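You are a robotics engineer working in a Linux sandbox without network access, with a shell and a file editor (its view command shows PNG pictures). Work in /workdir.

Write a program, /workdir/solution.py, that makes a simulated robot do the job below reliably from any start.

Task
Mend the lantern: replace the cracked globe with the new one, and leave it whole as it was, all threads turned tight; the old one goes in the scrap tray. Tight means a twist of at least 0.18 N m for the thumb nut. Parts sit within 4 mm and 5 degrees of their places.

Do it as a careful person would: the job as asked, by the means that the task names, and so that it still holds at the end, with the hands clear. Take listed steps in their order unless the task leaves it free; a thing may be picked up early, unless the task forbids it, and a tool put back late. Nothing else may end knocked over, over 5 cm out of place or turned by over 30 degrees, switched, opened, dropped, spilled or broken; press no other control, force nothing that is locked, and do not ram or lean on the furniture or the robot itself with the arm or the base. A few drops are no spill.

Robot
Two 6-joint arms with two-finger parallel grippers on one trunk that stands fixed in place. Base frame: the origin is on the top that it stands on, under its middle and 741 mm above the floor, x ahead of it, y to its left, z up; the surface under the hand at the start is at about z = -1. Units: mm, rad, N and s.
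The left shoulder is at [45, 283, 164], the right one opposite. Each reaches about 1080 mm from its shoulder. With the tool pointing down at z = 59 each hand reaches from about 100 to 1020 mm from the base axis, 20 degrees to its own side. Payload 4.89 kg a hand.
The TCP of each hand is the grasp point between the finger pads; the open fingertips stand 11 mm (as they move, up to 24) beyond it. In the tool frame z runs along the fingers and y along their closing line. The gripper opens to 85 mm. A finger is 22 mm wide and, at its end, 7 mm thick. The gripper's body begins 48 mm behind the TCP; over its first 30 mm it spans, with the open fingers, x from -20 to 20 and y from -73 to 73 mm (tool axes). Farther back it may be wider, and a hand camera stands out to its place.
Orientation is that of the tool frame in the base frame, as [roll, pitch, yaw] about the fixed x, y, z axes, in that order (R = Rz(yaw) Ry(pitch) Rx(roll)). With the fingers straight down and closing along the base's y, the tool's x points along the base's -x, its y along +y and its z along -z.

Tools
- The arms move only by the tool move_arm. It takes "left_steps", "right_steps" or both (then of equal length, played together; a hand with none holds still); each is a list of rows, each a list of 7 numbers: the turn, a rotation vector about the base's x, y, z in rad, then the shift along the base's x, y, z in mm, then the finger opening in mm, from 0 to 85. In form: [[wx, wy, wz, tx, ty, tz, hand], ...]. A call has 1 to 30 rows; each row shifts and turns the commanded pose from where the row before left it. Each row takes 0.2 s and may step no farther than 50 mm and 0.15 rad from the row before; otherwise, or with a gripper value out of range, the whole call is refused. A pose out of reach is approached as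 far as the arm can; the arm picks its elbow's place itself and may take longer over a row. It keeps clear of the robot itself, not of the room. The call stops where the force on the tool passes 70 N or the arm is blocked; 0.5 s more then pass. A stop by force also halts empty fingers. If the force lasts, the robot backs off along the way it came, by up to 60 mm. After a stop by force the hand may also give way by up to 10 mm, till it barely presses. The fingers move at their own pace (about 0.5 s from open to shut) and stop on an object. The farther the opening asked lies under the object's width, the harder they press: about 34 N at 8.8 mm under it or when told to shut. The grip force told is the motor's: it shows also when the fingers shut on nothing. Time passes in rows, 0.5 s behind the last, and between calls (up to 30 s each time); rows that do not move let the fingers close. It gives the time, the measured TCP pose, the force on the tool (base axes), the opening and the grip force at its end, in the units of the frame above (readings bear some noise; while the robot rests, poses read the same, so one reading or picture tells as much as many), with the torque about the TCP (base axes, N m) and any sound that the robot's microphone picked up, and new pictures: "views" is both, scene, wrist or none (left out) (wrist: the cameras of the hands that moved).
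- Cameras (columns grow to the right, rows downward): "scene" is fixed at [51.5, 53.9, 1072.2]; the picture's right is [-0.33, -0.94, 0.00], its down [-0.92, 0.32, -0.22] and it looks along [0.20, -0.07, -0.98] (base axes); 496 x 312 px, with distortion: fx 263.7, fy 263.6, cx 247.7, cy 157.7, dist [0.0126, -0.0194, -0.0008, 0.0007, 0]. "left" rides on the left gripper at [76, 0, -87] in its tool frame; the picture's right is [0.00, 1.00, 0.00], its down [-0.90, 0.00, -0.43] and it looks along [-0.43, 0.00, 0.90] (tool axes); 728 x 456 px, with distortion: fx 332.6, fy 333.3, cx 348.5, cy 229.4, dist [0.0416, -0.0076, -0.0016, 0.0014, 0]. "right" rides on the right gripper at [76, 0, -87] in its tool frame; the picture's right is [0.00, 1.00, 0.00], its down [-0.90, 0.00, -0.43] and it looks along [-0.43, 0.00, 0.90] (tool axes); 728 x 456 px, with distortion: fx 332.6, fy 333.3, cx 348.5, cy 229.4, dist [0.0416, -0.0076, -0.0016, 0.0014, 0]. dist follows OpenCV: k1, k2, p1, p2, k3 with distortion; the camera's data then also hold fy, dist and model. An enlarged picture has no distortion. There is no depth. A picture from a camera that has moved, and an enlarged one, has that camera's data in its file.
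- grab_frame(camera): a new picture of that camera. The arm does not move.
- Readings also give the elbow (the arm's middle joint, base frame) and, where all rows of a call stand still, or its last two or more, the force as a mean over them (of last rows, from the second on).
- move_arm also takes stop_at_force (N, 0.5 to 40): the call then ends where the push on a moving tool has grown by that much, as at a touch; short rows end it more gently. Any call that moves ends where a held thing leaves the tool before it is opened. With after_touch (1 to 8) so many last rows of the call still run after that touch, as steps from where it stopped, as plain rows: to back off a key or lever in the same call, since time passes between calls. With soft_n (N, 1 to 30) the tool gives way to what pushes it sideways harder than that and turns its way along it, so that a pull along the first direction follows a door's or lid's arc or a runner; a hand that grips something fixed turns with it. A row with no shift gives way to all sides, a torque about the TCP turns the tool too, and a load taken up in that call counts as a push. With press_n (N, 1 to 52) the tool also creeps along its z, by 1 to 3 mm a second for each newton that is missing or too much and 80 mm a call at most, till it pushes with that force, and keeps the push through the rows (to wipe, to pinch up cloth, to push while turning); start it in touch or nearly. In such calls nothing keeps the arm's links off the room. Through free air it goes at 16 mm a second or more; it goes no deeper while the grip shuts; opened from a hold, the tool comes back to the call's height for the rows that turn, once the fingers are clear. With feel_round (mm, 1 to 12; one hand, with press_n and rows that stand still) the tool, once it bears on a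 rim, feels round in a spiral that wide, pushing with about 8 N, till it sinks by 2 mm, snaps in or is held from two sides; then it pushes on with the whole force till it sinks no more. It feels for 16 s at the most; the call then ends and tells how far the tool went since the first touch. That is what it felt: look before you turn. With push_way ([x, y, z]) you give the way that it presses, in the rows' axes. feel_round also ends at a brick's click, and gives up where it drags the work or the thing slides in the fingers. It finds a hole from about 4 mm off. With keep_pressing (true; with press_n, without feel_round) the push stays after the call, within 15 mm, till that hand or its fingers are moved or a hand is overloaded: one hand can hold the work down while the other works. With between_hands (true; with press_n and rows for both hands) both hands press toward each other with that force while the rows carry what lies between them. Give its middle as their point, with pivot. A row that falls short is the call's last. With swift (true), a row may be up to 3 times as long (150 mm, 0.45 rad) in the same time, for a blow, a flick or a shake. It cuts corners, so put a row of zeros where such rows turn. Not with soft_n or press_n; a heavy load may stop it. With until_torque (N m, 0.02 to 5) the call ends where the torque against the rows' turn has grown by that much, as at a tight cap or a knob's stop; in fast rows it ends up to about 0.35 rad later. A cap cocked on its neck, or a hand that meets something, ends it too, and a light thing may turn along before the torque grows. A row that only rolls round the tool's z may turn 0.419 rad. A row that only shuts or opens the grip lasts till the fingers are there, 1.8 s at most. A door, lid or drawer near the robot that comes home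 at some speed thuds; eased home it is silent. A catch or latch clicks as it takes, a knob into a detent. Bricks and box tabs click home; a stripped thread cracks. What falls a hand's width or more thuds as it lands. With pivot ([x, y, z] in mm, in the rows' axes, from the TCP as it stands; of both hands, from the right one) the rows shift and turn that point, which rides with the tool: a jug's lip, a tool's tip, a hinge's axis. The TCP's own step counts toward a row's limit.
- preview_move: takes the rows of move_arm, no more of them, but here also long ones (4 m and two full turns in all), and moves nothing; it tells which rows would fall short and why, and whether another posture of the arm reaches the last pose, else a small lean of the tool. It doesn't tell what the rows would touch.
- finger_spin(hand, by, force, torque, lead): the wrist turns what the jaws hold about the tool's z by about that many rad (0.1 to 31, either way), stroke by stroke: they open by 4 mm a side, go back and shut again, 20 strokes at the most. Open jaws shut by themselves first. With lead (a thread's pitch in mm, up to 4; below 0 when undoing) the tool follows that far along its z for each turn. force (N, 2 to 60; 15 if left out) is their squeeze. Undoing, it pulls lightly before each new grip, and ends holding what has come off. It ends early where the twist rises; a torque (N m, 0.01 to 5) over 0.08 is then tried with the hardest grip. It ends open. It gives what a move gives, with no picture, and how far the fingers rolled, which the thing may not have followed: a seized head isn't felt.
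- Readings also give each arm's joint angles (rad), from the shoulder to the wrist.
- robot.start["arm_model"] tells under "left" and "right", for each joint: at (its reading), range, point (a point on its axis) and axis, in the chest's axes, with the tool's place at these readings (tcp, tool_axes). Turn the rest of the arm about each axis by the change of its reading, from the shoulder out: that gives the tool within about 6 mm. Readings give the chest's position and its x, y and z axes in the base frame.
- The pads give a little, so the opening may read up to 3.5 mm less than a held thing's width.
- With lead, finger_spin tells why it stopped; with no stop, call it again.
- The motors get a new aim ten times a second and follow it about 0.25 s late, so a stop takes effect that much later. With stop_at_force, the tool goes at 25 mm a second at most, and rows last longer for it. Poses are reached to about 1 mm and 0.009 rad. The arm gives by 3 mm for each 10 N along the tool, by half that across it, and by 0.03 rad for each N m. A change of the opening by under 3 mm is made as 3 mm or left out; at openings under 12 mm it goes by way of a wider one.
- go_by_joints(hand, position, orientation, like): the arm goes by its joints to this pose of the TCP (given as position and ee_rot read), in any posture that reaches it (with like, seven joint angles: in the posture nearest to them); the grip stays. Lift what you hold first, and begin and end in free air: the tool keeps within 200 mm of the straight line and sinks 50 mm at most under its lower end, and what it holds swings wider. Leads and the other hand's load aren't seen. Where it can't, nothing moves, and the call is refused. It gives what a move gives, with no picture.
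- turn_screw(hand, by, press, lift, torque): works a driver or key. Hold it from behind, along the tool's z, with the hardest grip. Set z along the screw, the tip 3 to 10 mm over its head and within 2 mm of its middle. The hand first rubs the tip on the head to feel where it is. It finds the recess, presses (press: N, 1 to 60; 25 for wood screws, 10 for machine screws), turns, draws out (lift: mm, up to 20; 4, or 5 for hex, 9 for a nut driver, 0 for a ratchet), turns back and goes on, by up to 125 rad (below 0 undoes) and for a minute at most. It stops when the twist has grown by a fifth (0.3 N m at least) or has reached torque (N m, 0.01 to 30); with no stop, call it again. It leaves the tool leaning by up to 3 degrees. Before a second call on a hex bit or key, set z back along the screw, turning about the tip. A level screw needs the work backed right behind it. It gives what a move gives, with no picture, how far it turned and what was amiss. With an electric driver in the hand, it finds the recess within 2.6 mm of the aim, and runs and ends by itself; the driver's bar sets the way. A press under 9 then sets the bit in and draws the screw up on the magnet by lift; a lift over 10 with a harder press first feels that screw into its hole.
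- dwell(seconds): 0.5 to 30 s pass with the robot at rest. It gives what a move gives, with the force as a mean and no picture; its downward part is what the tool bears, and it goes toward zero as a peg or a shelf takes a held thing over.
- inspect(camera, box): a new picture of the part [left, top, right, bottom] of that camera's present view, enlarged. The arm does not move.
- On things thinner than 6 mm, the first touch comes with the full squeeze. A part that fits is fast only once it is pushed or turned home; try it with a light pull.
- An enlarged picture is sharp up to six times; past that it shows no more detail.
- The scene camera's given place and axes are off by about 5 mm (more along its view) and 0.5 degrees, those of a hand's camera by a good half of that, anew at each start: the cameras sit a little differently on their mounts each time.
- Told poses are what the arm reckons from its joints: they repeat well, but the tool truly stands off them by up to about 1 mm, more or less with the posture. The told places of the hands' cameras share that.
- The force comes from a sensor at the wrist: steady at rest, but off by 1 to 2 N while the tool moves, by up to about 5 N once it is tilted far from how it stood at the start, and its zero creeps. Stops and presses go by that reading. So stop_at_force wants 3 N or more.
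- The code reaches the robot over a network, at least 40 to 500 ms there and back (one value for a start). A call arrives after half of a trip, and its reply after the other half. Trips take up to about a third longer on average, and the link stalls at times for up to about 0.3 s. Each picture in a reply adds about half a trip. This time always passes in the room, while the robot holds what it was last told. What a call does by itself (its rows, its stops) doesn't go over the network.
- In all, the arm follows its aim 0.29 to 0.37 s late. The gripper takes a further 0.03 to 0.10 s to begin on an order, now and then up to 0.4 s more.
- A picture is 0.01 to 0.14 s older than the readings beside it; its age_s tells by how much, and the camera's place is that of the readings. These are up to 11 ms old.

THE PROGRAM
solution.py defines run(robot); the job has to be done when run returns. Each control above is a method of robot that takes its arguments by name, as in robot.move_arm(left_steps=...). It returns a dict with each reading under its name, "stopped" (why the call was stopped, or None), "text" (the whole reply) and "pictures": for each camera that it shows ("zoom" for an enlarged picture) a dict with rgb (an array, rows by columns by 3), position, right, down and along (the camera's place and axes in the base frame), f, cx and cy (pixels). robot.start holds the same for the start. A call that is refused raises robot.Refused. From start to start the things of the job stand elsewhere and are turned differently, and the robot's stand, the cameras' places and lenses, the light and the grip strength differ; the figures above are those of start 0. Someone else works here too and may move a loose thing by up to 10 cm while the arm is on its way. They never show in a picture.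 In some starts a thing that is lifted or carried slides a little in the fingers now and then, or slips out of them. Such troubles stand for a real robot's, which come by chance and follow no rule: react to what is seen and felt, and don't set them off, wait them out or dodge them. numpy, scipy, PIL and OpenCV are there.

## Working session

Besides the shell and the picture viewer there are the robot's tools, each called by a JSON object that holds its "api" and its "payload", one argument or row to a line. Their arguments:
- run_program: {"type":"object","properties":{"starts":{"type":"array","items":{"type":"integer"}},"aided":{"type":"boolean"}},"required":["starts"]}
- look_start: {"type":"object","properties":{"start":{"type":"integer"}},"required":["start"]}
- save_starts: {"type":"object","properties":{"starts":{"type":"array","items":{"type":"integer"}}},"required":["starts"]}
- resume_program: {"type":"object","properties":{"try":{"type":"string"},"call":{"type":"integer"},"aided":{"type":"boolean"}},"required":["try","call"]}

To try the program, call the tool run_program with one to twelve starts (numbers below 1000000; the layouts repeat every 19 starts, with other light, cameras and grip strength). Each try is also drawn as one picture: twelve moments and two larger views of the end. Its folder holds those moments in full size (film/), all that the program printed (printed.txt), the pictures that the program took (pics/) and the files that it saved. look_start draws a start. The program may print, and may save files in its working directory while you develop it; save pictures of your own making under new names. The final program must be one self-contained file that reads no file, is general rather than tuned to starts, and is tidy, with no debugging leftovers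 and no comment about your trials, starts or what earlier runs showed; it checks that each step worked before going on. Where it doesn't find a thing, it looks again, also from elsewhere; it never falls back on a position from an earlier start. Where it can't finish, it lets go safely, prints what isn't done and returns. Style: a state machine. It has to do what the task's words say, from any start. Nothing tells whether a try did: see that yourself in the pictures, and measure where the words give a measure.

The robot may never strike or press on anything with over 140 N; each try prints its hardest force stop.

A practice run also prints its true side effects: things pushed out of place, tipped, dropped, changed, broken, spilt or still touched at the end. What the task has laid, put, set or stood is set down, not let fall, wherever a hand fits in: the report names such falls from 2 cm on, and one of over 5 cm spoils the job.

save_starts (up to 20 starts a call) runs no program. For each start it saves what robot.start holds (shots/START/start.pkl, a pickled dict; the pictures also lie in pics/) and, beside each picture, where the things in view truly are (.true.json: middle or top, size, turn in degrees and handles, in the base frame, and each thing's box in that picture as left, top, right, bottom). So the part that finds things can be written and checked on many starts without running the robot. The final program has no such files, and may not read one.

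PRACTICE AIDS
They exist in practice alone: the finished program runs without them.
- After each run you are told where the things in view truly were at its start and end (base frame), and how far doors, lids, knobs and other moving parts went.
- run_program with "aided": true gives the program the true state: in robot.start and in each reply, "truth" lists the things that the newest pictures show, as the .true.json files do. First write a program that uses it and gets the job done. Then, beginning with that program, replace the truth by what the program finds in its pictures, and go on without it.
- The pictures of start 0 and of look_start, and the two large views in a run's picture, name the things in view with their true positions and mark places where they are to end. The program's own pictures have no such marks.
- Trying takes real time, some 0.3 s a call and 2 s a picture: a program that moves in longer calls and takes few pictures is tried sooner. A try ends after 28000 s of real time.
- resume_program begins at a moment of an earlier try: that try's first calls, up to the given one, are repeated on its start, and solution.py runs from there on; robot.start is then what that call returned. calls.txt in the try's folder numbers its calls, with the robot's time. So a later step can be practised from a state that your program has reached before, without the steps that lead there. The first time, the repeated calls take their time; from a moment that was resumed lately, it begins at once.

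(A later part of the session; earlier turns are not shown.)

View /workdir/view/a.png

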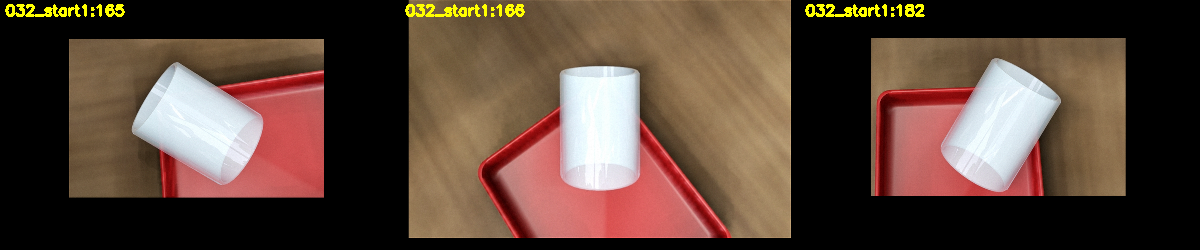

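```bash
cd /workdir; ls; wc -l main.py; sed -n 1,420p main.py
```

```text
build.sh
crop.py
dev
dv.py
e1.py
e10.py
e11.py
e12.py
e13.py
e14.py
e15.py
e2.py
e3.py
e4.py
e5.py
e6.py
e7.py
e8.py
e9.py
ed.py
ex.sh
g1.py
lg.sh
lib0.py
main.py
main_v1.py
main_v2.py
main_v3.py
mkd.sh
mkt.sh
old_aided.py
ov.py
ovl.py
pics
pk.py
runs
shots
sm.sh
solution.py
st1.py
st2.py
start0
t10.py
t2.py
t3.py
t4.py
t5.py
t6.py
t7.py
t8.py
t9.py
tile.py
view
vis.py
1454 main.py
"""Mend the lantern: swap its cracked globe for the new one.

A state machine unscrews the thumb nut, sets nut and hood aside, stands the
cracked globe in the scrap tray, builds the lantern up again round the new globe
and turns the nut tight. One arm works at a time while the other rests aloft.
Things are found with the hand cameras. Units are mm, rad and N; the place of a
round thing is the middle of its foot.
"""
from collections import Counter, namedtuple
from enum import Enum, auto
from itertools import product

import cv2
import numpy as np
from scipy.ndimage import distance_transform_edt, gaussian_filter, maximum_filter
from scipy.optimize import least_squares
from scipy.spatial.transform import Rotation

# ---------------------------------------------------------------- the things

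# rings: level circular edges (radii, height); patches: (colour, inner radius, outer radius, height).
Shape = namedtuple("Shape", "rings patches")
# A coloured rectangle whose length rises at `slope`, with its middle at `height`.
Panel = namedtuple("Panel", "colour width length slope height")
# width: across the jaws; opening: of the jaws round it; grip: the TCP over its foot; seat: its foot over the table
# when it is on the lantern; lying: its lean when it lies on its side; barrels: its cylinders (radius, from, to).
Part = namedtuple("Part", "name colour radius height width opening grip seat lying barrels shape")

QUARTER = np.pi / 2
NUT = Part("thumb nut", "brass", 14, 16, 28, 44, 26.5, 189, QUARTER, ((14, -3, 8), (6.5, -8, -3)),
           Shape((((14.05, 3.25), 16),), (("warm", 6, 13, 16),)))
HOOD = Part("hood", "green", 50, 34, 42, 62, 40, 155, 2.31, ((50, -17, -16), (21, -3, 16)),
            Shape((((50,), 1), ((19,), 34)), (("green", 25, 48, 5),)))
OLD_GLOBE = Part("cracked globe", "soot", 28.5, 75, 57, 85, 78.5, 80, QUARTER, ((28.5, -37.5, 37.5),),
                 Shape((((28, 25.3), 75), ((28.3,), 0)), (("glass", 25, 29, 75),)))
NEW_GLOBE = OLD_GLOBE._replace(name="new globe", colour="glass")
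GLOBES = {OLD_GLOBE, NEW_GLOBE}
NECK_ON_TOP = Shape((((6.5,), 16), ((6.5,), 11)), ())
BRIM_ON_TOP = Shape((((49.8, 5.8), 34),), (("green", 10, 48, 34),))
BURNER = Shape((((55.9,), 36), ((35.1, 31.8), 87.5)), (("green", 42, 54, 40),))
ROD_TIP = Shape((((2.1,), 203), ((3.0,), 201.5)), ())
TRAY = Panel("red", 150, 120, 0, 22)
LEAFLET = Panel("white", 420, 298, 1.08, 133)

TRAY_FLOOR = 4
LANTERN_TOP = 205
PITCH = 1.0
THREAD = 6.0            # how much higher the nut stands once it is off its thread
TIGHT = 0.18            # N m

# ---------------------------------------------------------------- the robot

UP = np.array([0.0, 0.0, 1.0])
WORK_MIDDLE = np.array([300.0, 0.0, 0.0])
TRAVEL = 300            # height of the empty hand over the table, clear of everything
LOOKOUT = 420           # its height to search from
ROLL = 2.8              # usable roll of the wrist, to either side
STAND_OFF = 60          # the hand stands this far beyond a place to look past what it holds
MARGIN = 2              # between the generous models of the hand and of the things round it
UPPER_ARM, FOREARM, KNUCKLE = 425, 392, 100
ROBOT_POSTS = [(0, 0, 18, 300), (0, 0, 50, 100), (50, 0, 30, 100), (60, 420, 78, 100), (60, -420, 78, 100)]

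# How a part is gripped: the hand's tilt, the part's lean toward the hand's yaw, or a lying part by its two ends.
Stance = namedtuple("Stance", "tilt lean by_ends", defaults=(0.0, 0.0, False))


class Setback(Exception):
    """A step went wrong, but the job can go on after a new look."""


class Slipped(Setback):
    """The held part has left the fingers."""


class Failure(Exception):
    """The job cannot be finished."""


def wrap(angle):
    return (angle + np.pi) % (2 * np.pi) - np.pi


def ramp(value, low, high):
    return np.clip((value - low) / (high - low), 0, 1)


def apart(a, b):
    """The level distance between points."""
    return np.linalg.norm(np.asarray(a)[..., :2] - np.asarray(b)[..., :2], axis=-1)


def unit(vector):
    return vector / np.linalg.norm(vector, axis=-1, keepdims=True)


def ahead(yaw):
    return np.array([np.cos(yaw), np.sin(yaw), 0.0])


def pointing(yaw, tilt=0.0):
    """The tool pointing down, its camera looking toward `yaw` and its fingers raised that way by `tilt`."""
    return Rotation.from_euler("yz", [np.pi - tilt, yaw])


def leaning(yaw, lean):
    """The upright, leant by that angle toward `yaw`."""
    return np.cos(lean) * UP + np.sin(lean) * ahead(yaw)


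def to_middle(part, lean):
    """From the place of a part that rests at that lean up to its middle."""
    return max(radius * np.sin(lean) - end * np.cos(lean) for radius, *ends in part.barrels for end in ends) * UP


def tip_reach(gap):
    """How far the fingertips stand beyond the TCP."""
    return np.interp(gap, [28, 42, 57, 70, 85], [24, 22.4, 19.8, 16.5, 11])


def grid(centre, half, step):
    """The points of a level square grid, rows along x and columns along y."""
    i, j = np.mgrid[-half:half + 1, -half:half + 1] * step
    return np.stack([i, j, 0 * i], axis=-1) + centre


# ---------------------------------------------------------------- seeing

class View:
    """An undistorted picture of a hand camera, with the fingers and their load masked out."""

    def __init__(self, picture, tcp, tool, gap, mount):
        self.rgb = picture["rgb"].astype(np.float32)
        self.tool = tool
        self.lens = np.array([[picture["f"], 0, picture["cx"]], [0, picture["f"], picture["cy"]], [0, 0, 1]])
        self.told_origin = np.array(picture["position"])
        self.told_axes = np.array([picture[axis] for axis in ("right", "down", "along")])
        self.remount(mount)
        self.valid = np.ones(self.rgb.shape[:2], np.float32)
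        y, z = gap / 2, tip_reach(gap)
        pad = [(y - 0.5, z), (y + 8, z), (y + 8, z - 40), (y - 0.5, z - 40)]
        link = [(y + 12, z - 20), (y + 32, z - 52), (y + 32, -60), (12, -60), (y + 4, z - 38)]
        for outline in (pad, link):
            for side in (-1, 1):
                self.hide(tcp + np.array([(x, side * b, c) for x in (-12, 12) for b, c in outline]) @ tool.T)

    def remount(self, mount):
        """Correct the camera's told place by a shift and a turn in the tool's axes."""
        self.origin = self.told_origin + self.tool @ mount[:3]
        self.matrix = self.lens @ self.told_axes @ Rotation.from_rotvec(-self.tool @ mount[3:]).as_matrix()

    def hide(self, corners):
        cv2.fillConvexPoly(self.valid, cv2.convexHull(self.project(corners).astype(np.int32)), 0)

    def hide_round(self, place, outline):
        """Mask out a round thing, given as circles (radius, height) over its place."""
        round_about = np.array([ahead(angle) for angle in np.arange(0, 6.2, 0.3)])
        self.hide(np.vstack([place + radius * round_about + height * UP for radius, height in outline]))

    def project(self, points):
        scaled = (points - self.origin) @ self.matrix.T
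        return scaled[..., :2] / np.maximum(scaled[..., 2:], 1)

    def at(self, image, points):
        """The values of an image of this view's size where the points show, 0 outside."""
        col, row = np.clip(self.project(points) + 1.5, 0, np.add(image.shape[::-1], 1)).astype(int).T
        return np.pad(image, 1)[row, col]

    def on_plane(self, pixel, z):
        ray = np.linalg.solve(self.matrix, [*pixel, 1])
        return self.origin + ray * (z - self.origin[2]) / ray[2]

    def plan(self, centre, half, step):
        """The colours and their validity at the points of grid(centre, half, step)."""
        corner = centre - [half * step, half * step, 0] - self.origin
        warp = self.matrix @ np.column_stack([(0, step, 0), (step, 0, 0), corner])
        pixels = step * self.lens[0, 0] / np.linalg.norm(centre - self.origin)
        rgb = cv2.GaussianBlur(self.rgb, (0, 0), 0.4 * pixels) if pixels > 1 else self.rgb
        flags = cv2.INTER_LINEAR | cv2.WARP_INVERSE_MAP
        return [cv2.warpPerspective(image, warp, (2 * half + 1,) * 2, flags=flags) for image in (rgb, self.valid)]


def colour(rgb, name):
    """How far each pixel is of that colour, from 0 to 1."""
    r, g, b = np.moveaxis(np.log(rgb + 8), -1, 0)
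    if name == "green":
        return ramp(g - r, 0.05, 0.25) * ramp(g - b, -0.1, 0.05)
    if name == "warm":
        return ramp(r - g, -0.12, -0.04)
    if name == "brass":
        return np.maximum(ramp(g - b, 0.45, 0.55), ramp(g, 5.3, 5.4)) * ramp(r - g, -0.12, -0.04)
    if name == "red":
        return ramp(r - 2 * g + b, 0.25, 0.45) * ramp(r - g, 0.2, 0.4)
    if name == "white":
        return ramp(np.abs(r - b), 0.3, 0.15) * ramp(g, 4.7, 5.0)
    if name == "soot":
        return np.maximum(ramp(r, 4.7, 4.3), ramp(np.abs(r - b), 0.3, 0.15))
    if name == "glass":
        return ramp(np.abs(r - b), 0.42, 0.25) * ramp(g, 4.3, 4.7)
    return ramp(r - b, 0.2, 0.3) * ramp(np.abs(r - 2 * g + b), 0.35, 0.25)      # wood


def edges(rgb, valid):
    """Thin edges as complex numbers: their clearness up to 1, at twice the angle of their normal."""
    gx, gy = np.gradient(cv2.GaussianBlur(np.log(rgb + 25), (0, 0), 0.9), axis=(0, 1))
    field = ((gx + 1j * gy) ** 2).mean(axis=2)
    power, normal = np.abs(field), np.angle(field) / 2
    rows, cols = np.indices(power.shape, np.float32)
    crest = cv2.erode(valid, np.ones((3, 3))) > 0.9
    for way in (-1, 1):
        crest &= power >= cv2.remap(power, cols + way * np.sin(normal), rows + way * np.cos(normal), cv2.INTER_LINEAR)
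    return crest * field / (power + 0.012 ** 2)


def match(view, shape, centre, half, step):
    """How well the shape fits, from 0 to 1, at each point of grid(centre, half, step)."""
    def layer(radius, height):
        rim = int(radius / step) + 4
        i, j = np.mgrid[-rim:rim + 1, -rim:rim + 1]
        return *view.plan(centre + height * UP, half + rim, step), (i + 1j * j) * step

    def gather(image, kernel):
        rim = len(kernel) // 2
        return cv2.filter2D(image.astype(np.float32), -1, kernel.astype(np.float32))[rim:-rim, rim:-rim]

    scores = []
    for radii, height in shape.rings:
        rgb, valid, spoke = layer(max(radii), height)
        field = edges(rgb, valid)
        for radius in radii:
            ring = np.exp(-0.6 * ((np.abs(spoke) - radius) / step) ** 2 + 2j * np.angle(spoke))
            scores.append((gather(field.real, ring.real) + gather(field.imag, ring.imag)) * step / (2 * np.pi * radius))
    score = np.mean(scores, axis=0)
    for name, inner, outer, height in shape.patches:
        rgb, valid, spoke = layer(outer, height)
        band = (np.abs(spoke) >= inner) & (np.abs(spoke) <= outer)
        share = gather(colour(rgb, name) * valid, band) / (gather(valid, band) + 1)
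        score *= 0.3 + 0.7 * ramp(share, 0.05, 0.5)
    return score


def best_match(views, shape, centre, reach, step, shun=()):
    """The likeliest place within reach of centre and outside the circles to shun, and its score."""
    half = int(reach / step)
    maps = [match(view, shape, centre, half, step) for view in views]
    score = maps[0] if len(maps) == 1 else np.mean([maximum_filter(one, 5) for one in maps], axis=0)
    places = grid(centre, half, step)
    for middle, radius in shun:
        score[apart(places, middle) < radius] = 0
    best = np.unravel_index(score.argmax(), score.shape)
    return places[best], float(score[best])


def fit(view, rings, guess, slack):
    """Refine a place, its height free by about `slack`; also the share of the rings that edges bear out."""
    step, rays, owner, circles = 0.25, [], [], []
    for radii, height in rings:
        middle, half = guess + height * UP, int((max(radii) + 3) / step)
        field = edges(*view.plan(middle, half, step))
        i, j = np.nonzero(np.abs(field) > 0.3)
        spoke = (i - half + 1j * (j - half)) * step
        radial = np.cos(np.angle(field[i, j]) - 2 * np.angle(spoke)) > 0.5
        for radius in radii:
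            near = spoke[radial & (np.abs(np.abs(spoke) - radius) < 2.5)]
            rays += list(np.c_[near.real, near.imag, 0 * near.real] + middle - view.origin)
            owner += [len(circles)] * len(near)
            circles.append((radius, height))
    if len(rays) < 20:
        return guess, 0.0
    rays, owner = np.array(rays), np.array(owner)
    radii, heights = np.array(circles)[owner].T

    def spokes(place):
        hits = view.origin + rays * ((place[2] + heights - view.origin[2]) / rays[:, 2])[:, None] - place
        return hits[:, 0] + 1j * hits[:, 1]

    def misses(place):
        return np.abs(spokes(place)) - radii

    shift = np.zeros(3)
    for width in (1.0, 0.7, 0.5, 0.4, 0.4):
        weight = np.exp(-0.25 * (misses(guess + shift) / width) ** 2) / np.sqrt(radii)
        shift = least_squares(lambda s: np.r_[weight * misses(guess + s), 0.5 * s[2] / slack], shift, method="lm").x
    place = guess + shift
    close = np.abs(misses(place)) < 0.6
    sectors = np.angle(spokes(place), deg=True) // 10
    return place, len(set(zip(owner[close], sectors[close]))) / (36 * len(circles))


def locate(view, shape, guess, reach, rises=(0,), slack=0.3, step=1.0, least=0.25):
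    """The exact place of the shape near the guess, at one of these heights over it, or None."""
    tries = [best_match([view], shape, guess + rise * UP, reach, step) for rise in rises]
    place, score = max(tries, key=lambda found: found[1])
    place, support = fit(view, shape.rings, place, slack)
    return place if score > least and support > 0.4 else None


def outline(barrel, middles, axis, eye):
    """The two ends and the two sides of a cylinder's outline as seen from the eye, for each of the middles."""
    radius, first, last = barrel
    across = radius * unit(np.cross(axis, eye - middles))[:, None]
    arc = np.linspace(0, np.pi, 5 + int(radius / 2))[:, None]
    side = np.linspace(first, last, 1 + int(2 * (last - first) ** 0.5))[:, None] * axis
    for way, along in ((-1, first), (1, last)):
        end = middles[:, None] + along * axis
        bulge = np.cross(axis, across) * np.sign(way * (eye - end) @ axis)[..., None]
        yield end + np.cos(arc) * across + np.sin(arc) * bulge
        yield middles[:, None] + way * across + side


def outline_match(view, rgb, part, lean, middles, yaws, tolerance):
    """How well the outlines of the leaning part fit, from 0 to about 1, for each yaw at each of the middles."""
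    scale = min(1.5 * np.linalg.norm(middles.mean(axis=0) - view.origin) / view.lens[0, 0] / tolerance, 1)
    field = edges(*(cv2.resize(image, None, None, scale, scale, cv2.INTER_AREA) for image in (rgb, view.valid)))
    field = np.pad(3.5 * gaussian_filter(field, 1.5), 1)

    def along(line):
        pixels = (view.project(line) + 0.5) * scale
        col, row = np.clip((pixels[:, 1:] + pixels[:, :-1]) / 2 + 1, 0, np.subtract(field.shape[::-1], 1)).astype(int).T
        run, fall = np.diff(pixels, axis=1).T
        return (field[row, col] * np.exp(2j * np.arctan2(fall, run))).real

    def lines(yaw):
        axis = leaning(yaw, lean)
        return [line for barrel in part.barrels for line in outline(barrel, middles, axis, view.origin)]

    return np.array([np.vstack([along(line) for line in lines(yaw)]).mean(axis=0) for yaw in yaws])


def find_toppled(view, part, lean, centre, reach):
    """The likeliest way that the part rests at that lean within reach of centre: its score, and place, lean and yaw."""
    tint = colour(view.rgb, part.colour)
    # Of nut and hood only the silhouette counts, which shows about three quarters of their barrels' outlines.
    rgb, showing = (view.rgb, 1) if part in GLOBES else (np.dstack([100 + 100 * tint] * 3), 0.75)
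    middle, yaw, span, step, swing = centre + to_middle(part, lean), 0.0, reach, min(part.radius / 7, 4), np.pi
    for count in (37, 11, 11):
        middles = grid(middle, int(span / step), step).reshape(-1, 3)
        middles = middles[view.at(maximum_filter(tint, 9) * view.valid, middles) > 0.5]
        if not len(middles):
            return 0.0, (centre, lean, yaw)
        yaws = yaw + np.linspace(-swing, swing, count)
        scores = outline_match(view, rgb, part, lean, middles, yaws, max(step / 2, 0.2 + 0.015 * part.width))
        i, j = np.unravel_index(scores.argmax(), scores.shape)
        middle, yaw, span, step, swing = middles[j], yaws[i], 1.5 * step, step / 2.5, 2.5 * swing / count
    return scores.max() / showing, (middle - to_middle(part, lean), lean, yaw)


def find_loose(view, part, guess, reach):
    """The place, lean and yaw of a loose part near the guess, or None."""
    place = locate(view, part.shape, guess, reach, least=0.5 if part is NUT else 0.44)
    if part is NUT and place is not None:
        flipped, score = best_match([view], NECK_ON_TOP, place, 2, 0.5)
        return (flipped, np.pi, 0.0) if score > 0.22 else (place, 0.0, 0.0)
    if place is not None:
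        return place, 0.0, 0.0
    flipped = locate(view, BRIM_ON_TOP, guess, reach, least=0.5) if part is HOOD else None
    if flipped is not None:
        return flipped, np.pi, 0.0
    score, found = find_toppled(view, part, part.lying, guess, reach)
    if score > 0.52:
        return found
    if part is NUT:
        return None
    propped = [find_toppled(view, part, lean, guess, reach) for lean in np.arange(0.3, part.lying - 0.2, 0.2)]
    score, found = max(propped, key=lambda scored: scored[0])
    return found if score > (0.9 if part in GLOBES else 0.55) else None


def is_sooty(view, place):
    """Whether the globe that stands there is the old one, whose wall is much darker than its rim."""
    toward = np.arctan2(*(view.origin - place)[1::-1])
    arc = np.array([ahead(toward + turn) for turn in np.linspace(-0.7, 0.7, 15)])
    pixels = view.project(place + np.array([28.5 * arc + 38 * UP, 26.7 * arc + 75 * UP]))
    wall, rim = np.median(cv2.remap(view.rgb[..., 2], pixels.astype(np.float32), None, cv2.INTER_LINEAR), axis=1)
    return wall < 0.33 * rim


def find_panel(views, panel, centre, reach):
    """The place and the yaw of the panel within reach of centre, or None."""
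    u, v = (axis.ravel() for axis in np.meshgrid(np.linspace(-1, 1, 7), np.linspace(-1, 1, 7)))
    rim = np.maximum(np.abs(u), np.abs(v)) == 1
    weight = np.r_[np.full(len(u), 1 / len(u)), np.full(rim.sum(), -1 / rim.sum())]
    masks = [cv2.GaussianBlur((colour(view.rgb, panel.colour) - 0.4) * view.valid, (0, 0), 2) for view in views]
    x, y, yaw = centre[0], centre[1], 0.0
    for span, step, swing, notch, margin in ((reach, 16, QUARTER, 0.1, 10), (20, 2, 0.16, 0.02, 4)):
        along, across = (np.r_[w * (size / 2 - margin), w[rim] * (size / 2 + margin)]
                         for w, size in ((u, panel.length), (v, panel.width)))
        flat, z = along * np.cos(panel.slope) + 1j * across, centre[2] + panel.height + along * np.sin(panel.slope)
        shifts = np.arange(-span, span + 1, step)
        places = (x + shifts[:, None] + 1j * (y + shifts)).ravel()
        found = []
        for turn in yaw + np.arange(-swing, swing, notch):
            level = places[:, None] + flat * np.exp(1j * turn)
            points = np.stack(np.broadcast_arrays(level.real, level.imag, z), axis=-1)
            scores = np.mean([weight @ view.at(mask, points) for view, mask in zip(views, masks)], axis=0)
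            best = scores.argmax()
            found.append((scores[best], places[best].real, places[best].imag, turn))
        score, x, y, yaw = max(found)
    return (np.array([x, y, centre[2]]), yaw) if score > 0.2 else None


def solve_mount(views, lantern):
    """A camera's error on its mount, from views all round the whole lantern; its place; the misfit."""
    shape = lantern_shape([OLD_GLOBE, HOOD, NUT])
    guesses = [best_match([view], shape, lantern, 16, 1.0)[0] for view in views]
    spread = np.array([3, 3, 3, 0.005, 0.005, 0.005])
    unknown = np.zeros(8)

    def misses(values):
        for view in views:
            view.remount(values[:6] * spread)
        return np.ravel([(view.on_plane(pixel, z) - lantern)[:2] - values[6:] for view, pixel, z in sightings])

    for _ in range(3):
        sightings = [(view, view.project(fit(view, [ring], guess, 10)[0] + ring[1] * UP), lantern[2] + ring[1])
                     for view, guess in zip(views, guesses) for ring in shape.rings]
        unknown = least_squares(lambda values: np.r_[misses(values) / 0.15, values[:6]], unknown, loss="soft_l1").x
        misfit = np.percentile(np.abs(misses(unknown)), 90)
        guesses = [lantern + [*unknown[6:], 0]] * len(views)
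    return unknown[:6] * spread, guesses[0], misfit
```

```bash
cd /workdir; sed -n 420,860p main.py
```

```text
def lantern_shape(stack):
    """What shows of the lantern from above with these parts on it."""
    def seated(features, part):
        return tuple((*feature[:-1], feature[-1] + part.seat) for feature in features)

    if HOOD not in stack:
        return BURNER
    rings = seated(HOOD.shape.rings, HOOD)
    if NUT in stack:
        rings = rings[:1] + seated(NUT.shape.rings, NUT)
    return Shape(rings, seated(HOOD.shape.patches, HOOD))


# ---------------------------------------------------------------- moving

class Arm:
    """One arm with its gripper and camera. A pose is a point, a yaw and a tilt, as in pointing()."""

    def __init__(self, robot, side):
        self.robot, self.side, self.reply = robot, side, robot.start
        model = robot.start["arm_model"][side]
        self.base = np.add(robot.start["chest position"], model["point"][0])
        self.sidestep = np.subtract(model["tcp"], model["point"][0]) @ model["axis"][1]
        # At rest the arm's shoulder is turned away from the table; it comes and goes by way of the gate.
        outward = np.sign(self.base[1])
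        self.rest_pose = np.array([60, 204 * outward, 690]), -0.9 * outward, 0
        self.gate = np.array([215, 310 * outward, 660]), 0, -0.1
        self.aim = self.point, self.facing      # the commanded pose, as far as it is known
        self.opening = 85.0
        self.load = None            # the part between the fingers
        self.width = None           # the gap at which they hold it
        self.hold = None            # its foot, from the TCP in the tool's axes
        self.turned = Counter()     # how far it has turned each part about the upright
        self.mount = np.zeros(6)
        self.calibrated = False
        self.eye = robot.start["pictures"][side]
        self.eye_point = (self.eye["position"] - self.point) @ self.axes
        self.eye_axes = np.array([self.eye[axis] for axis in ("right", "down", "along")]) @ self.axes

    def read(self, name):
        return np.array(self.reply[f"{self.side}_{name}"], float)

    @property
    def point(self):
        return self.read("position")

    @property
    def facing(self):
        return Rotation.from_euler("xyz", self.read("ee_rot"))

    @property
    def axes(self):
        return self.facing.as_matrix()

    @property
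    def yaw(self):
        heading = self.heading(self.point)
        return heading + wrap(np.arctan2(-self.axes[0, 1], self.axes[1, 1]) - heading)

    @property
    def tilt(self):
        return np.arctan2(-self.axes[2, 0], -self.axes[2, 2])

    @property
    def resting(self):
        return np.linalg.norm(self.point - self.rest_pose[0]) < 10

    @property
    def load_place(self):
        return self.point + self.axes @ self.hold

    def heading(self, point):
        """The tool's yaw at that point with the wrist in the middle of its roll."""
        x, y = (point - self.base)[:2]
        return np.arctan2(y, x) - np.arcsin(np.clip(self.sidestep / np.hypot(x, y), -1, 1))

    def rows(self, poses, stride, sweep=0.13):
        """Steps on straight lines from the present pose through these."""
        rows, last, facing = [], np.r_[self.aim[0], self.yaw, self.tilt], self.aim[1]
        for pose in map(np.hstack, [self.gate, *poses] if self.resting else poses):
            change = pose - last
            count = 1 + int(max(np.linalg.norm(change[:3]) / stride, np.linalg.norm(change[3:]) / sweep))
            for between in np.linspace(last, pose, count + 1)[1:]:
                turn = pointing(*between[3:]) * facing.inv()
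                rows.append(np.r_[turn.as_rotvec(), change[:3] / count])
                facing = turn * facing
            last = pose
        return rows

    def steps(self, rows):
        return {f"{self.side}_steps": [[*map(float, row), float(self.opening)] for row in rows]}

    def reaches(self, *poses):
        reply = self.robot.preview_move(**self.steps(self.rows(poses, stride=120, sweep=0.7)))
        return f"{self.side} hand would fall short" not in reply

    def play(self, rows, **guards):
        """Run the rows; true if something stopped them."""
        for first in range(0, len(rows), 30):
            batch, yaw = rows[first:first + 30], self.yaw
            self.reply = self.robot.move_arm(**self.steps(batch), **guards)
            self.follow_aim(batch, reset=self.reply["stopped"] or "press_n" in guards)
            self.turned[self.load] += self.yaw - yaw
            if self.load and self.read("finger_gap") < self.width - 6:
                lost, self.load, self.opening = self.load, None, 85
                raise Slipped(f"the {lost.name} slipped out of the fingers")
            if self.reply["stopped"]:
                return True
        return False

    def follow_aim(self, rows, reset):
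        """The rows move the commanded pose; readings scatter round it, so they correct it only by degrees."""
        point, facing = self.aim
        for row in rows:
            point, facing = point + row[3:], Rotation.from_rotvec(row[:3]) * facing
        shift, turn = self.point - point, (self.facing * facing.inv()).as_rotvec()
        lost = reset or np.linalg.norm(shift) > 5 or np.linalg.norm(turn) > 0.05
        trust = 1.0 if lost else 0.0 if self.load else 0.3
        self.aim = point + trust * shift, Rotation.from_rotvec(trust * turn) * facing

    def go(self, point, yaw=None, tilt=0.0):
        """Move through free air."""
        yaw = self.yaw if yaw is None else yaw
        for _ in range(2):
            if self.play(self.rows([(point, yaw, tilt)], stride=30 if self.load else 45) + [np.zeros(6)]):
                raise Setback(f"the {self.side} arm was stopped on its way")
            if np.linalg.norm(self.point - point) < 5 and (pointing(yaw, tilt).inv() * self.facing).magnitude() < 0.05:
                return
        raise Setback(f"the {self.side} arm fell short of its aim")

    def rise_to(self, z):
        rise = z - self.point[2]
        if rise > 5 and self.shift(rise, count=int(rise / 30) + 1):
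            raise Setback(f"the {self.side} arm was stopped on its way up")

    def feel_down(self, z, force=4):
        """Sink to that height, the last stretch slowly; true if the hand met something first."""
        depth = max(self.point[2] - z, 0.1)
        rows = []
        for stretch, stride in ((max(depth - 30, 0), 25), (min(depth, 30), 2)):
            count = int(np.ceil(stretch / stride))
            rows += [np.r_[0, 0, 0, 0, 0, -stretch / count] for _ in range(count)]
        return self.play(rows, stop_at_force=force)

    def shift(self, rise, count=1, **guards):
        return self.play([np.r_[0, 0, 0, 0, 0, rise / count]] * count, **guards)

    def roll(self, angle, sweep=0.4, rise=0.0, **guards):
        count = int(np.ceil(abs(angle) / sweep)) or 1
        return self.play([np.r_[0, 0, angle, 0, 0, rise] / count] * count, **guards)

    def open(self, opening):
        self.opening, self.load = opening, None
        self.play([np.zeros(6)])

    def take(self, part, place, stance):
        """Shut the fingers on the part that rests there; true if they hold it. A toppled part may sit askew."""
        width = grip_width(part, stance)
        self.open(0)
        if not -4.5 < self.read("finger_gap") - width < (17 if stance.lean else 4.5):
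            self.open(part.opening)
            return False
        self.load, self.width, self.hold = part, width, (place - self.point) @ self.axes * [1, 0, 1]
        return True

    def look(self, centre=None, radius=None):
        """A picture of the ball round centre, or of all that the camera sees."""
        size = np.array(self.eye["rgb"].shape[1::-1])
        middle, half = size / 2, size / 2
        if centre is not None:
            x, y, z = self.eye_axes @ ((centre - self.point) @ self.axes - self.eye_point)
            half = half * np.clip(self.eye["f"] * radius / z / half[1], 1 / 6, 1)
            middle = np.clip(self.eye["f"] * np.array([x, y]) / z + [self.eye["cx"], self.eye["cy"]], half, size - half)
        box = [int(edge) for edge in (*(middle - half), *(middle + half))]
        picture = self.robot.inspect(camera=self.side, box=box)["pictures"]["zoom"]
        return View(picture, self.point, self.axes, self.read("finger_gap"), self.mount)

    def look_past_load(self, centre, radius):
        view = self.look(centre, radius)
        if self.load:
            view.hide_round(self.load_place, [(self.load.radius + 1, 0), (self.load.width / 2 + 1, self.load.height)])
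        return view

    def look_between_fingers(self, part, place):
        return self.look(place + 0.7 * part.height * UP, part.radius + 18)

    def check_hold(self):
        """See where the load sits in the fingers now, in case it has slid."""
        view = self.look_between_fingers(self.load, self.load_place)
        place = locate(view, self.load.shape, self.load_place, 7, range(-12, 7, 2), slack=5)
        if place is not None:
            self.hold = (place - self.point) @ self.axes

    def balls(self, point, yaw, tilt, opening):
        """Balls (x, y, z, radius) that enclose the hand, its camera, the wrist and the forearm in that pose."""
        y, z = opening / 2, tip_reach(opening)
        finger = [(-6, y + 4, z - 5, 6), (6, y + 4, z - 5, 6), (0, y + 8, z - 25, 13), (0, y + 14, -30, 20)]
        body = [(0, 0, -80, 42), (0, 0, -135, 45), (76, 0, -100, 34), (0, 0, -190, 45), (0, 0, -242, 55)]
        local = np.array(finger + [(a, -b, c, r) for a, b, c, r in finger] + body)
        facing = pointing(yaw, tilt)
        hand = point + facing.apply(local[:, :3])
        sideways = ahead(self.heading(hand[-1]) + QUARTER)
        knuckle = hand[-1] + KNUCKLE * unit(np.cross(sideways, facing.apply(UP)))
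        wrist = knuckle - self.sidestep * sideways
        span = np.linalg.norm(self.base - wrist)
        bend = np.arccos(np.clip((span ** 2 + FOREARM ** 2 - UPPER_ARM ** 2) / (2 * span * FOREARM), -1, 1))
        to_elbow = Rotation.from_rotvec(bend * sideways).apply(unit(self.base - wrist))
        arm = np.vstack([np.linspace(knuckle, wrist, 3), np.linspace(wrist, wrist + FOREARM * to_elbow, 8)])
        return np.vstack([np.c_[hand, local[:, 3]], np.c_[arm, np.full(len(arm), 60)]])


def righting(lean):
    """The stance from which the hand turns a toppled part up, by a quarter turn at most."""
    return Stance(-0.6 * min(lean, QUARTER), lean)


def stances_for(part, lean):
    """The ways to grip a loose part that rests at that lean, the best first."""
    if part is HOOD and lean:
        return [righting(min(lean, HOOD.lying))]
    grips = (False, True) if lean == QUARTER else (False,)
    stances = [Stance(tilt, lean, by_ends) for tilt in (0, -0.3, 0.3, -0.6, 0.6) for by_ends in grips]
    return [righting(lean)] + stances if lean else stances


def turns_for(part, stance):
    """The yaws of the hand for that stance, from the way in which the lying part's top points."""
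    if stance.by_ends:
        return np.array([-QUARTER, QUARTER])
    either_way = stance.lean == QUARTER and (part in GLOBES or stance != righting(QUARTER))
    return np.array([0, np.pi] if either_way else [0])


def grip_width(part, stance):
    return part.height if stance.by_ends else part.width


def grip_point(part, place, yaw, stance):
    """Where the TCP has to be to grip the part at that place."""
    lean, height = stance.lean, part.grip - tip_reach(part.width)
    if stance.by_ends:
        lean, height = 0, 2 * part.radius - 22
    elif lean == np.pi:
        lean, height = 0, 1.3
    elif lean:
        height = min(height, part.height / 2)
    slant = np.sin(stance.tilt + lean)
    tips = place + to_middle(part, lean) + (height + 11 * abs(slant) - part.height / 2) * leaning(yaw, lean)
    tips += 9 * slant * abs(slant) * leaning(yaw, lean + QUARTER)
    return tips - pointing(yaw, stance.tilt).apply(tip_reach(grip_width(part, stance)) * UP)


# ---------------------------------------------------------------- the bench

class Bench:
    """What is known of the table and of the things on it."""

    CELL, CELLS = 5, 110

    def __init__(self):
        self.level = -5.0           # height of the table top
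        self.lantern = None
        self.stack = [OLD_GLOBE, HOOD, NUT]
        self.nut_rise = 0.0         # of the nut over its seat
        self.loose = {}             # places of the parts that are off the lantern
        self.leans = {}             # how far they lean, and toward which yaw
        self.fallen = {}            # offsets from their seats of parts that have dropped onto the lantern
        self.tray = self.leaflet = None
        self.bare = np.zeros((2 * self.CELLS + 1,) * 2, bool)

    def over(self, place, height=0.0):
        return np.array([place[0], place[1], self.level + height])

    def seat(self, part):
        return self.over(self.lantern, part.seat + (self.nut_rise if part is NUT else 0))

    def place(self, part):
        return self.seat(part) + self.fallen.get(part, 0) if part in self.stack else self.loose[part]

    def lean(self, part):
        return self.leans.get(part, (0.0, 0.0))

    def put_on_lantern(self, part):
        self.stack.append(part)
        del self.loose[part]

    def take_off_lantern(self, part, place):
        self.loose[part] = place
        self.fallen.pop(part, None)
        if part in self.stack:
            self.stack.remove(part)

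    def in_tray(self, place, margin):
        middle, yaw = self.tray
        along, across = (abs((place - middle) @ ahead(way)) for way in (yaw, yaw + np.pi / 2))
        return along < TRAY.length / 2 - margin and across < TRAY.width / 2 - margin

    def tray_spots(self):
        middle, yaw = self.tray
        return [self.over(middle + along * ahead(yaw) + across * ahead(yaw + np.pi / 2), TRAY_FLOOR)
                for along, across in ((0, 0), *product((-28, 28), (-14, 14)))]

    def note_bare_wood(self, view):
        rgb, valid = view.plan(self.over(WORK_MIDDLE), self.CELLS, self.CELL)
        self.bare |= cv2.blur(colour(rgb, "wood") * valid, (3, 3)) > 0.5

    def note_blocked(self, place):
        self.bare[apart(grid(WORK_MIDDLE, self.CELLS, self.CELL), place) < 30] = False

    def posts(self, without):
        """All that stands on the table but that part, as upright cylinders (x, y, radius, height)."""
        posts = [(*self.lantern[:2], *size) for size in ((57, 70), (38, 90), (4, LANTERN_TOP))]
        for part in {*self.stack, *self.loose} - {without}:
            x, y, z = self.place(part) - self.level * UP
            if self.lean(part)[0]:
                posts.append((x, y, np.hypot(part.radius, part.height / 2), 2 * part.radius))
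            else:
                posts += [(x, y, part.radius, z + 12), (x, y, part.width / 2, z + part.height)]
        middle, yaw = self.tray
        for u in np.linspace(-1, 1, 11):
            for a, b in ((u, -1), (u, 1), (-1, u), (1, u)):
                x, y, _ = middle + a * (TRAY.length / 2 - 3) * ahead(yaw) + b * (TRAY.width / 2 - 3) * ahead(yaw + np.pi / 2)
                posts.append((x, y, 7, 30))
        if self.leaflet:
            middle, yaw = self.leaflet
            for a in range(-65, 125, 15):
                for b in range(-210, 211, 20):
                    x, y, _ = middle + a * ahead(yaw) + b * ahead(yaw + np.pi / 2)
                    posts.append((x, y, 14, min(LEAFLET.height + a * np.tan(LEAFLET.slope), 2 * LEAFLET.height)))
        return np.array(posts)

    def hide_known(self, view, without):
        """Mask all the other things out of the view."""
        for x, y, radius, height in self.posts(without):
            if apart((x, y), view.origin) < 500:
                view.hide_round(self.over((x, y)), [(radius, 0), (radius, height)])

    def clearance(self, balls, without):
        """The least gap between the balls and the things on the table."""
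        posts = self.posts(without)
        beside = np.maximum(apart(balls[:, None], posts) - posts[:, 2], 0)
        above = np.maximum(balls[:, 2:3] - self.level - posts[:, 3], 0)
        bulky = balls[balls[:, 3] > 15]
        return min((np.hypot(beside, above) - balls[:, 3:]).min(), (bulky[:, 2] - self.level - bulky[:, 3]).min())

    def highest_between(self, start, end, part):
        """The height of the tallest thing that the part passes over on a straight way."""
        posts = np.vstack([ROBOT_POSTS, self.posts(part)])
        near = apart(np.linspace(start, end, 40)[:, None], posts).min(axis=0) < posts[:, 2] + part.radius + 15
        return posts[near, 3].max(initial=0)

    def free_spots(self, part, arms):
        """Places on bare wood to set the part down within reach of these arms, the roomiest first."""
        spots = grid(self.over(WORK_MIDDLE), self.CELLS, self.CELL)[::3, ::3].reshape(-1, 3)
        room = distance_transform_edt(self.bare)[::3, ::3].ravel() * self.CELL
        for x, y, radius, height in (*ROBOT_POSTS, *self.posts(part)):
            room = np.minimum(room, apart(spots, (x, y)) - radius - 0.3 * height)
        room -= part.radius
        merit = np.minimum(room, 60) - 0.1 * apart(spots, self.lantern)
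        for arm in arms:
            other_base = arm.base * [1, -1, 1]
            merit -= np.maximum(310 - apart(spots, arm.base), 0) + np.maximum(260 - apart(spots, other_base), 0)
            merit -= 3 * np.maximum(apart(spots, arm.base) - 770, 0)
        merit[(room < 0) | (spots[:, 0] < 110)] = -np.inf
        for _ in range(16):
            if np.isfinite(merit.max()):
                spot = spots[merit.argmax()]
                merit[apart(spots, spot) < 40] = -np.inf
                yield spot


# ---------------------------------------------------------------- the job

class State(Enum):
    SURVEY = auto()
    CALIBRATE = auto()
    DECIDE = auto()
    APPROACH = auto()
    TIP = auto()
    GRASP = auto()
    UNSCREW = auto()
    LIFT = auto()
    TURN_UP = auto()
    CARRY = auto()
    SET_DOWN = auto()
    FIT = auto()
    LET_GO = auto()
    SCREW = auto()
    TIGHTEN = auto()
    SEARCH = auto()
    RECOVER = auto()
    INSPECT = auto()
    DONE = auto()


class Goal(Enum):
    TABLE = auto()
    TRAY = auto()
    LANTERN = auto()


class Job:
    """The state machine. Each state is the method of its name, which returns the next state."""

    PATIENCE = 12               # how often a state may be entered for one part, and how often parts may drop

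    def __init__(self, robot):
        self.robot = robot
        self.arms = [Arm(robot, "left"), Arm(robot, "right")]
        self.arm = None             # the arm that is not at rest
        self.bench = Bench()
        self.part = self.goal = None
        self.target = None          # where the carried part is to stand
        self.yaw, self.stance = 0.0, Stance()       # of the hand at the place where it works
        self.nut_threaded, self.nut_tight, self.set_in_tray = True, False, False

    def run(self):
        state, visits, drops = State.SURVEY, Counter(), 0
        try:
            while state is not State.DONE:
                visits[state, self.part] += 1
                if max(visits[state, self.part], drops) > self.PATIENCE:
                    raise Failure(f"the step '{state.name.lower()}' was needed too often")
                try:
                    state = getattr(self, state.name.lower())()
                except (Setback, self.robot.Refused) as setback:
                    print(f"Setback: {setback}.")
                    if isinstance(setback, Slipped) and self.part in self.bench.loose:
                        self.bench.loose[self.part] = self.bench.over(self.arm.point)
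                        visits, drops = Counter(), drops + 1
                    state = State.RECOVER
        except Failure as failure:
            self.give_up(failure)

    # ---- states

    def survey(self):
        """Find the lantern, the tray, the leaflet and the new globe, from more places if need be."""
        bench, views = self.bench, []
```

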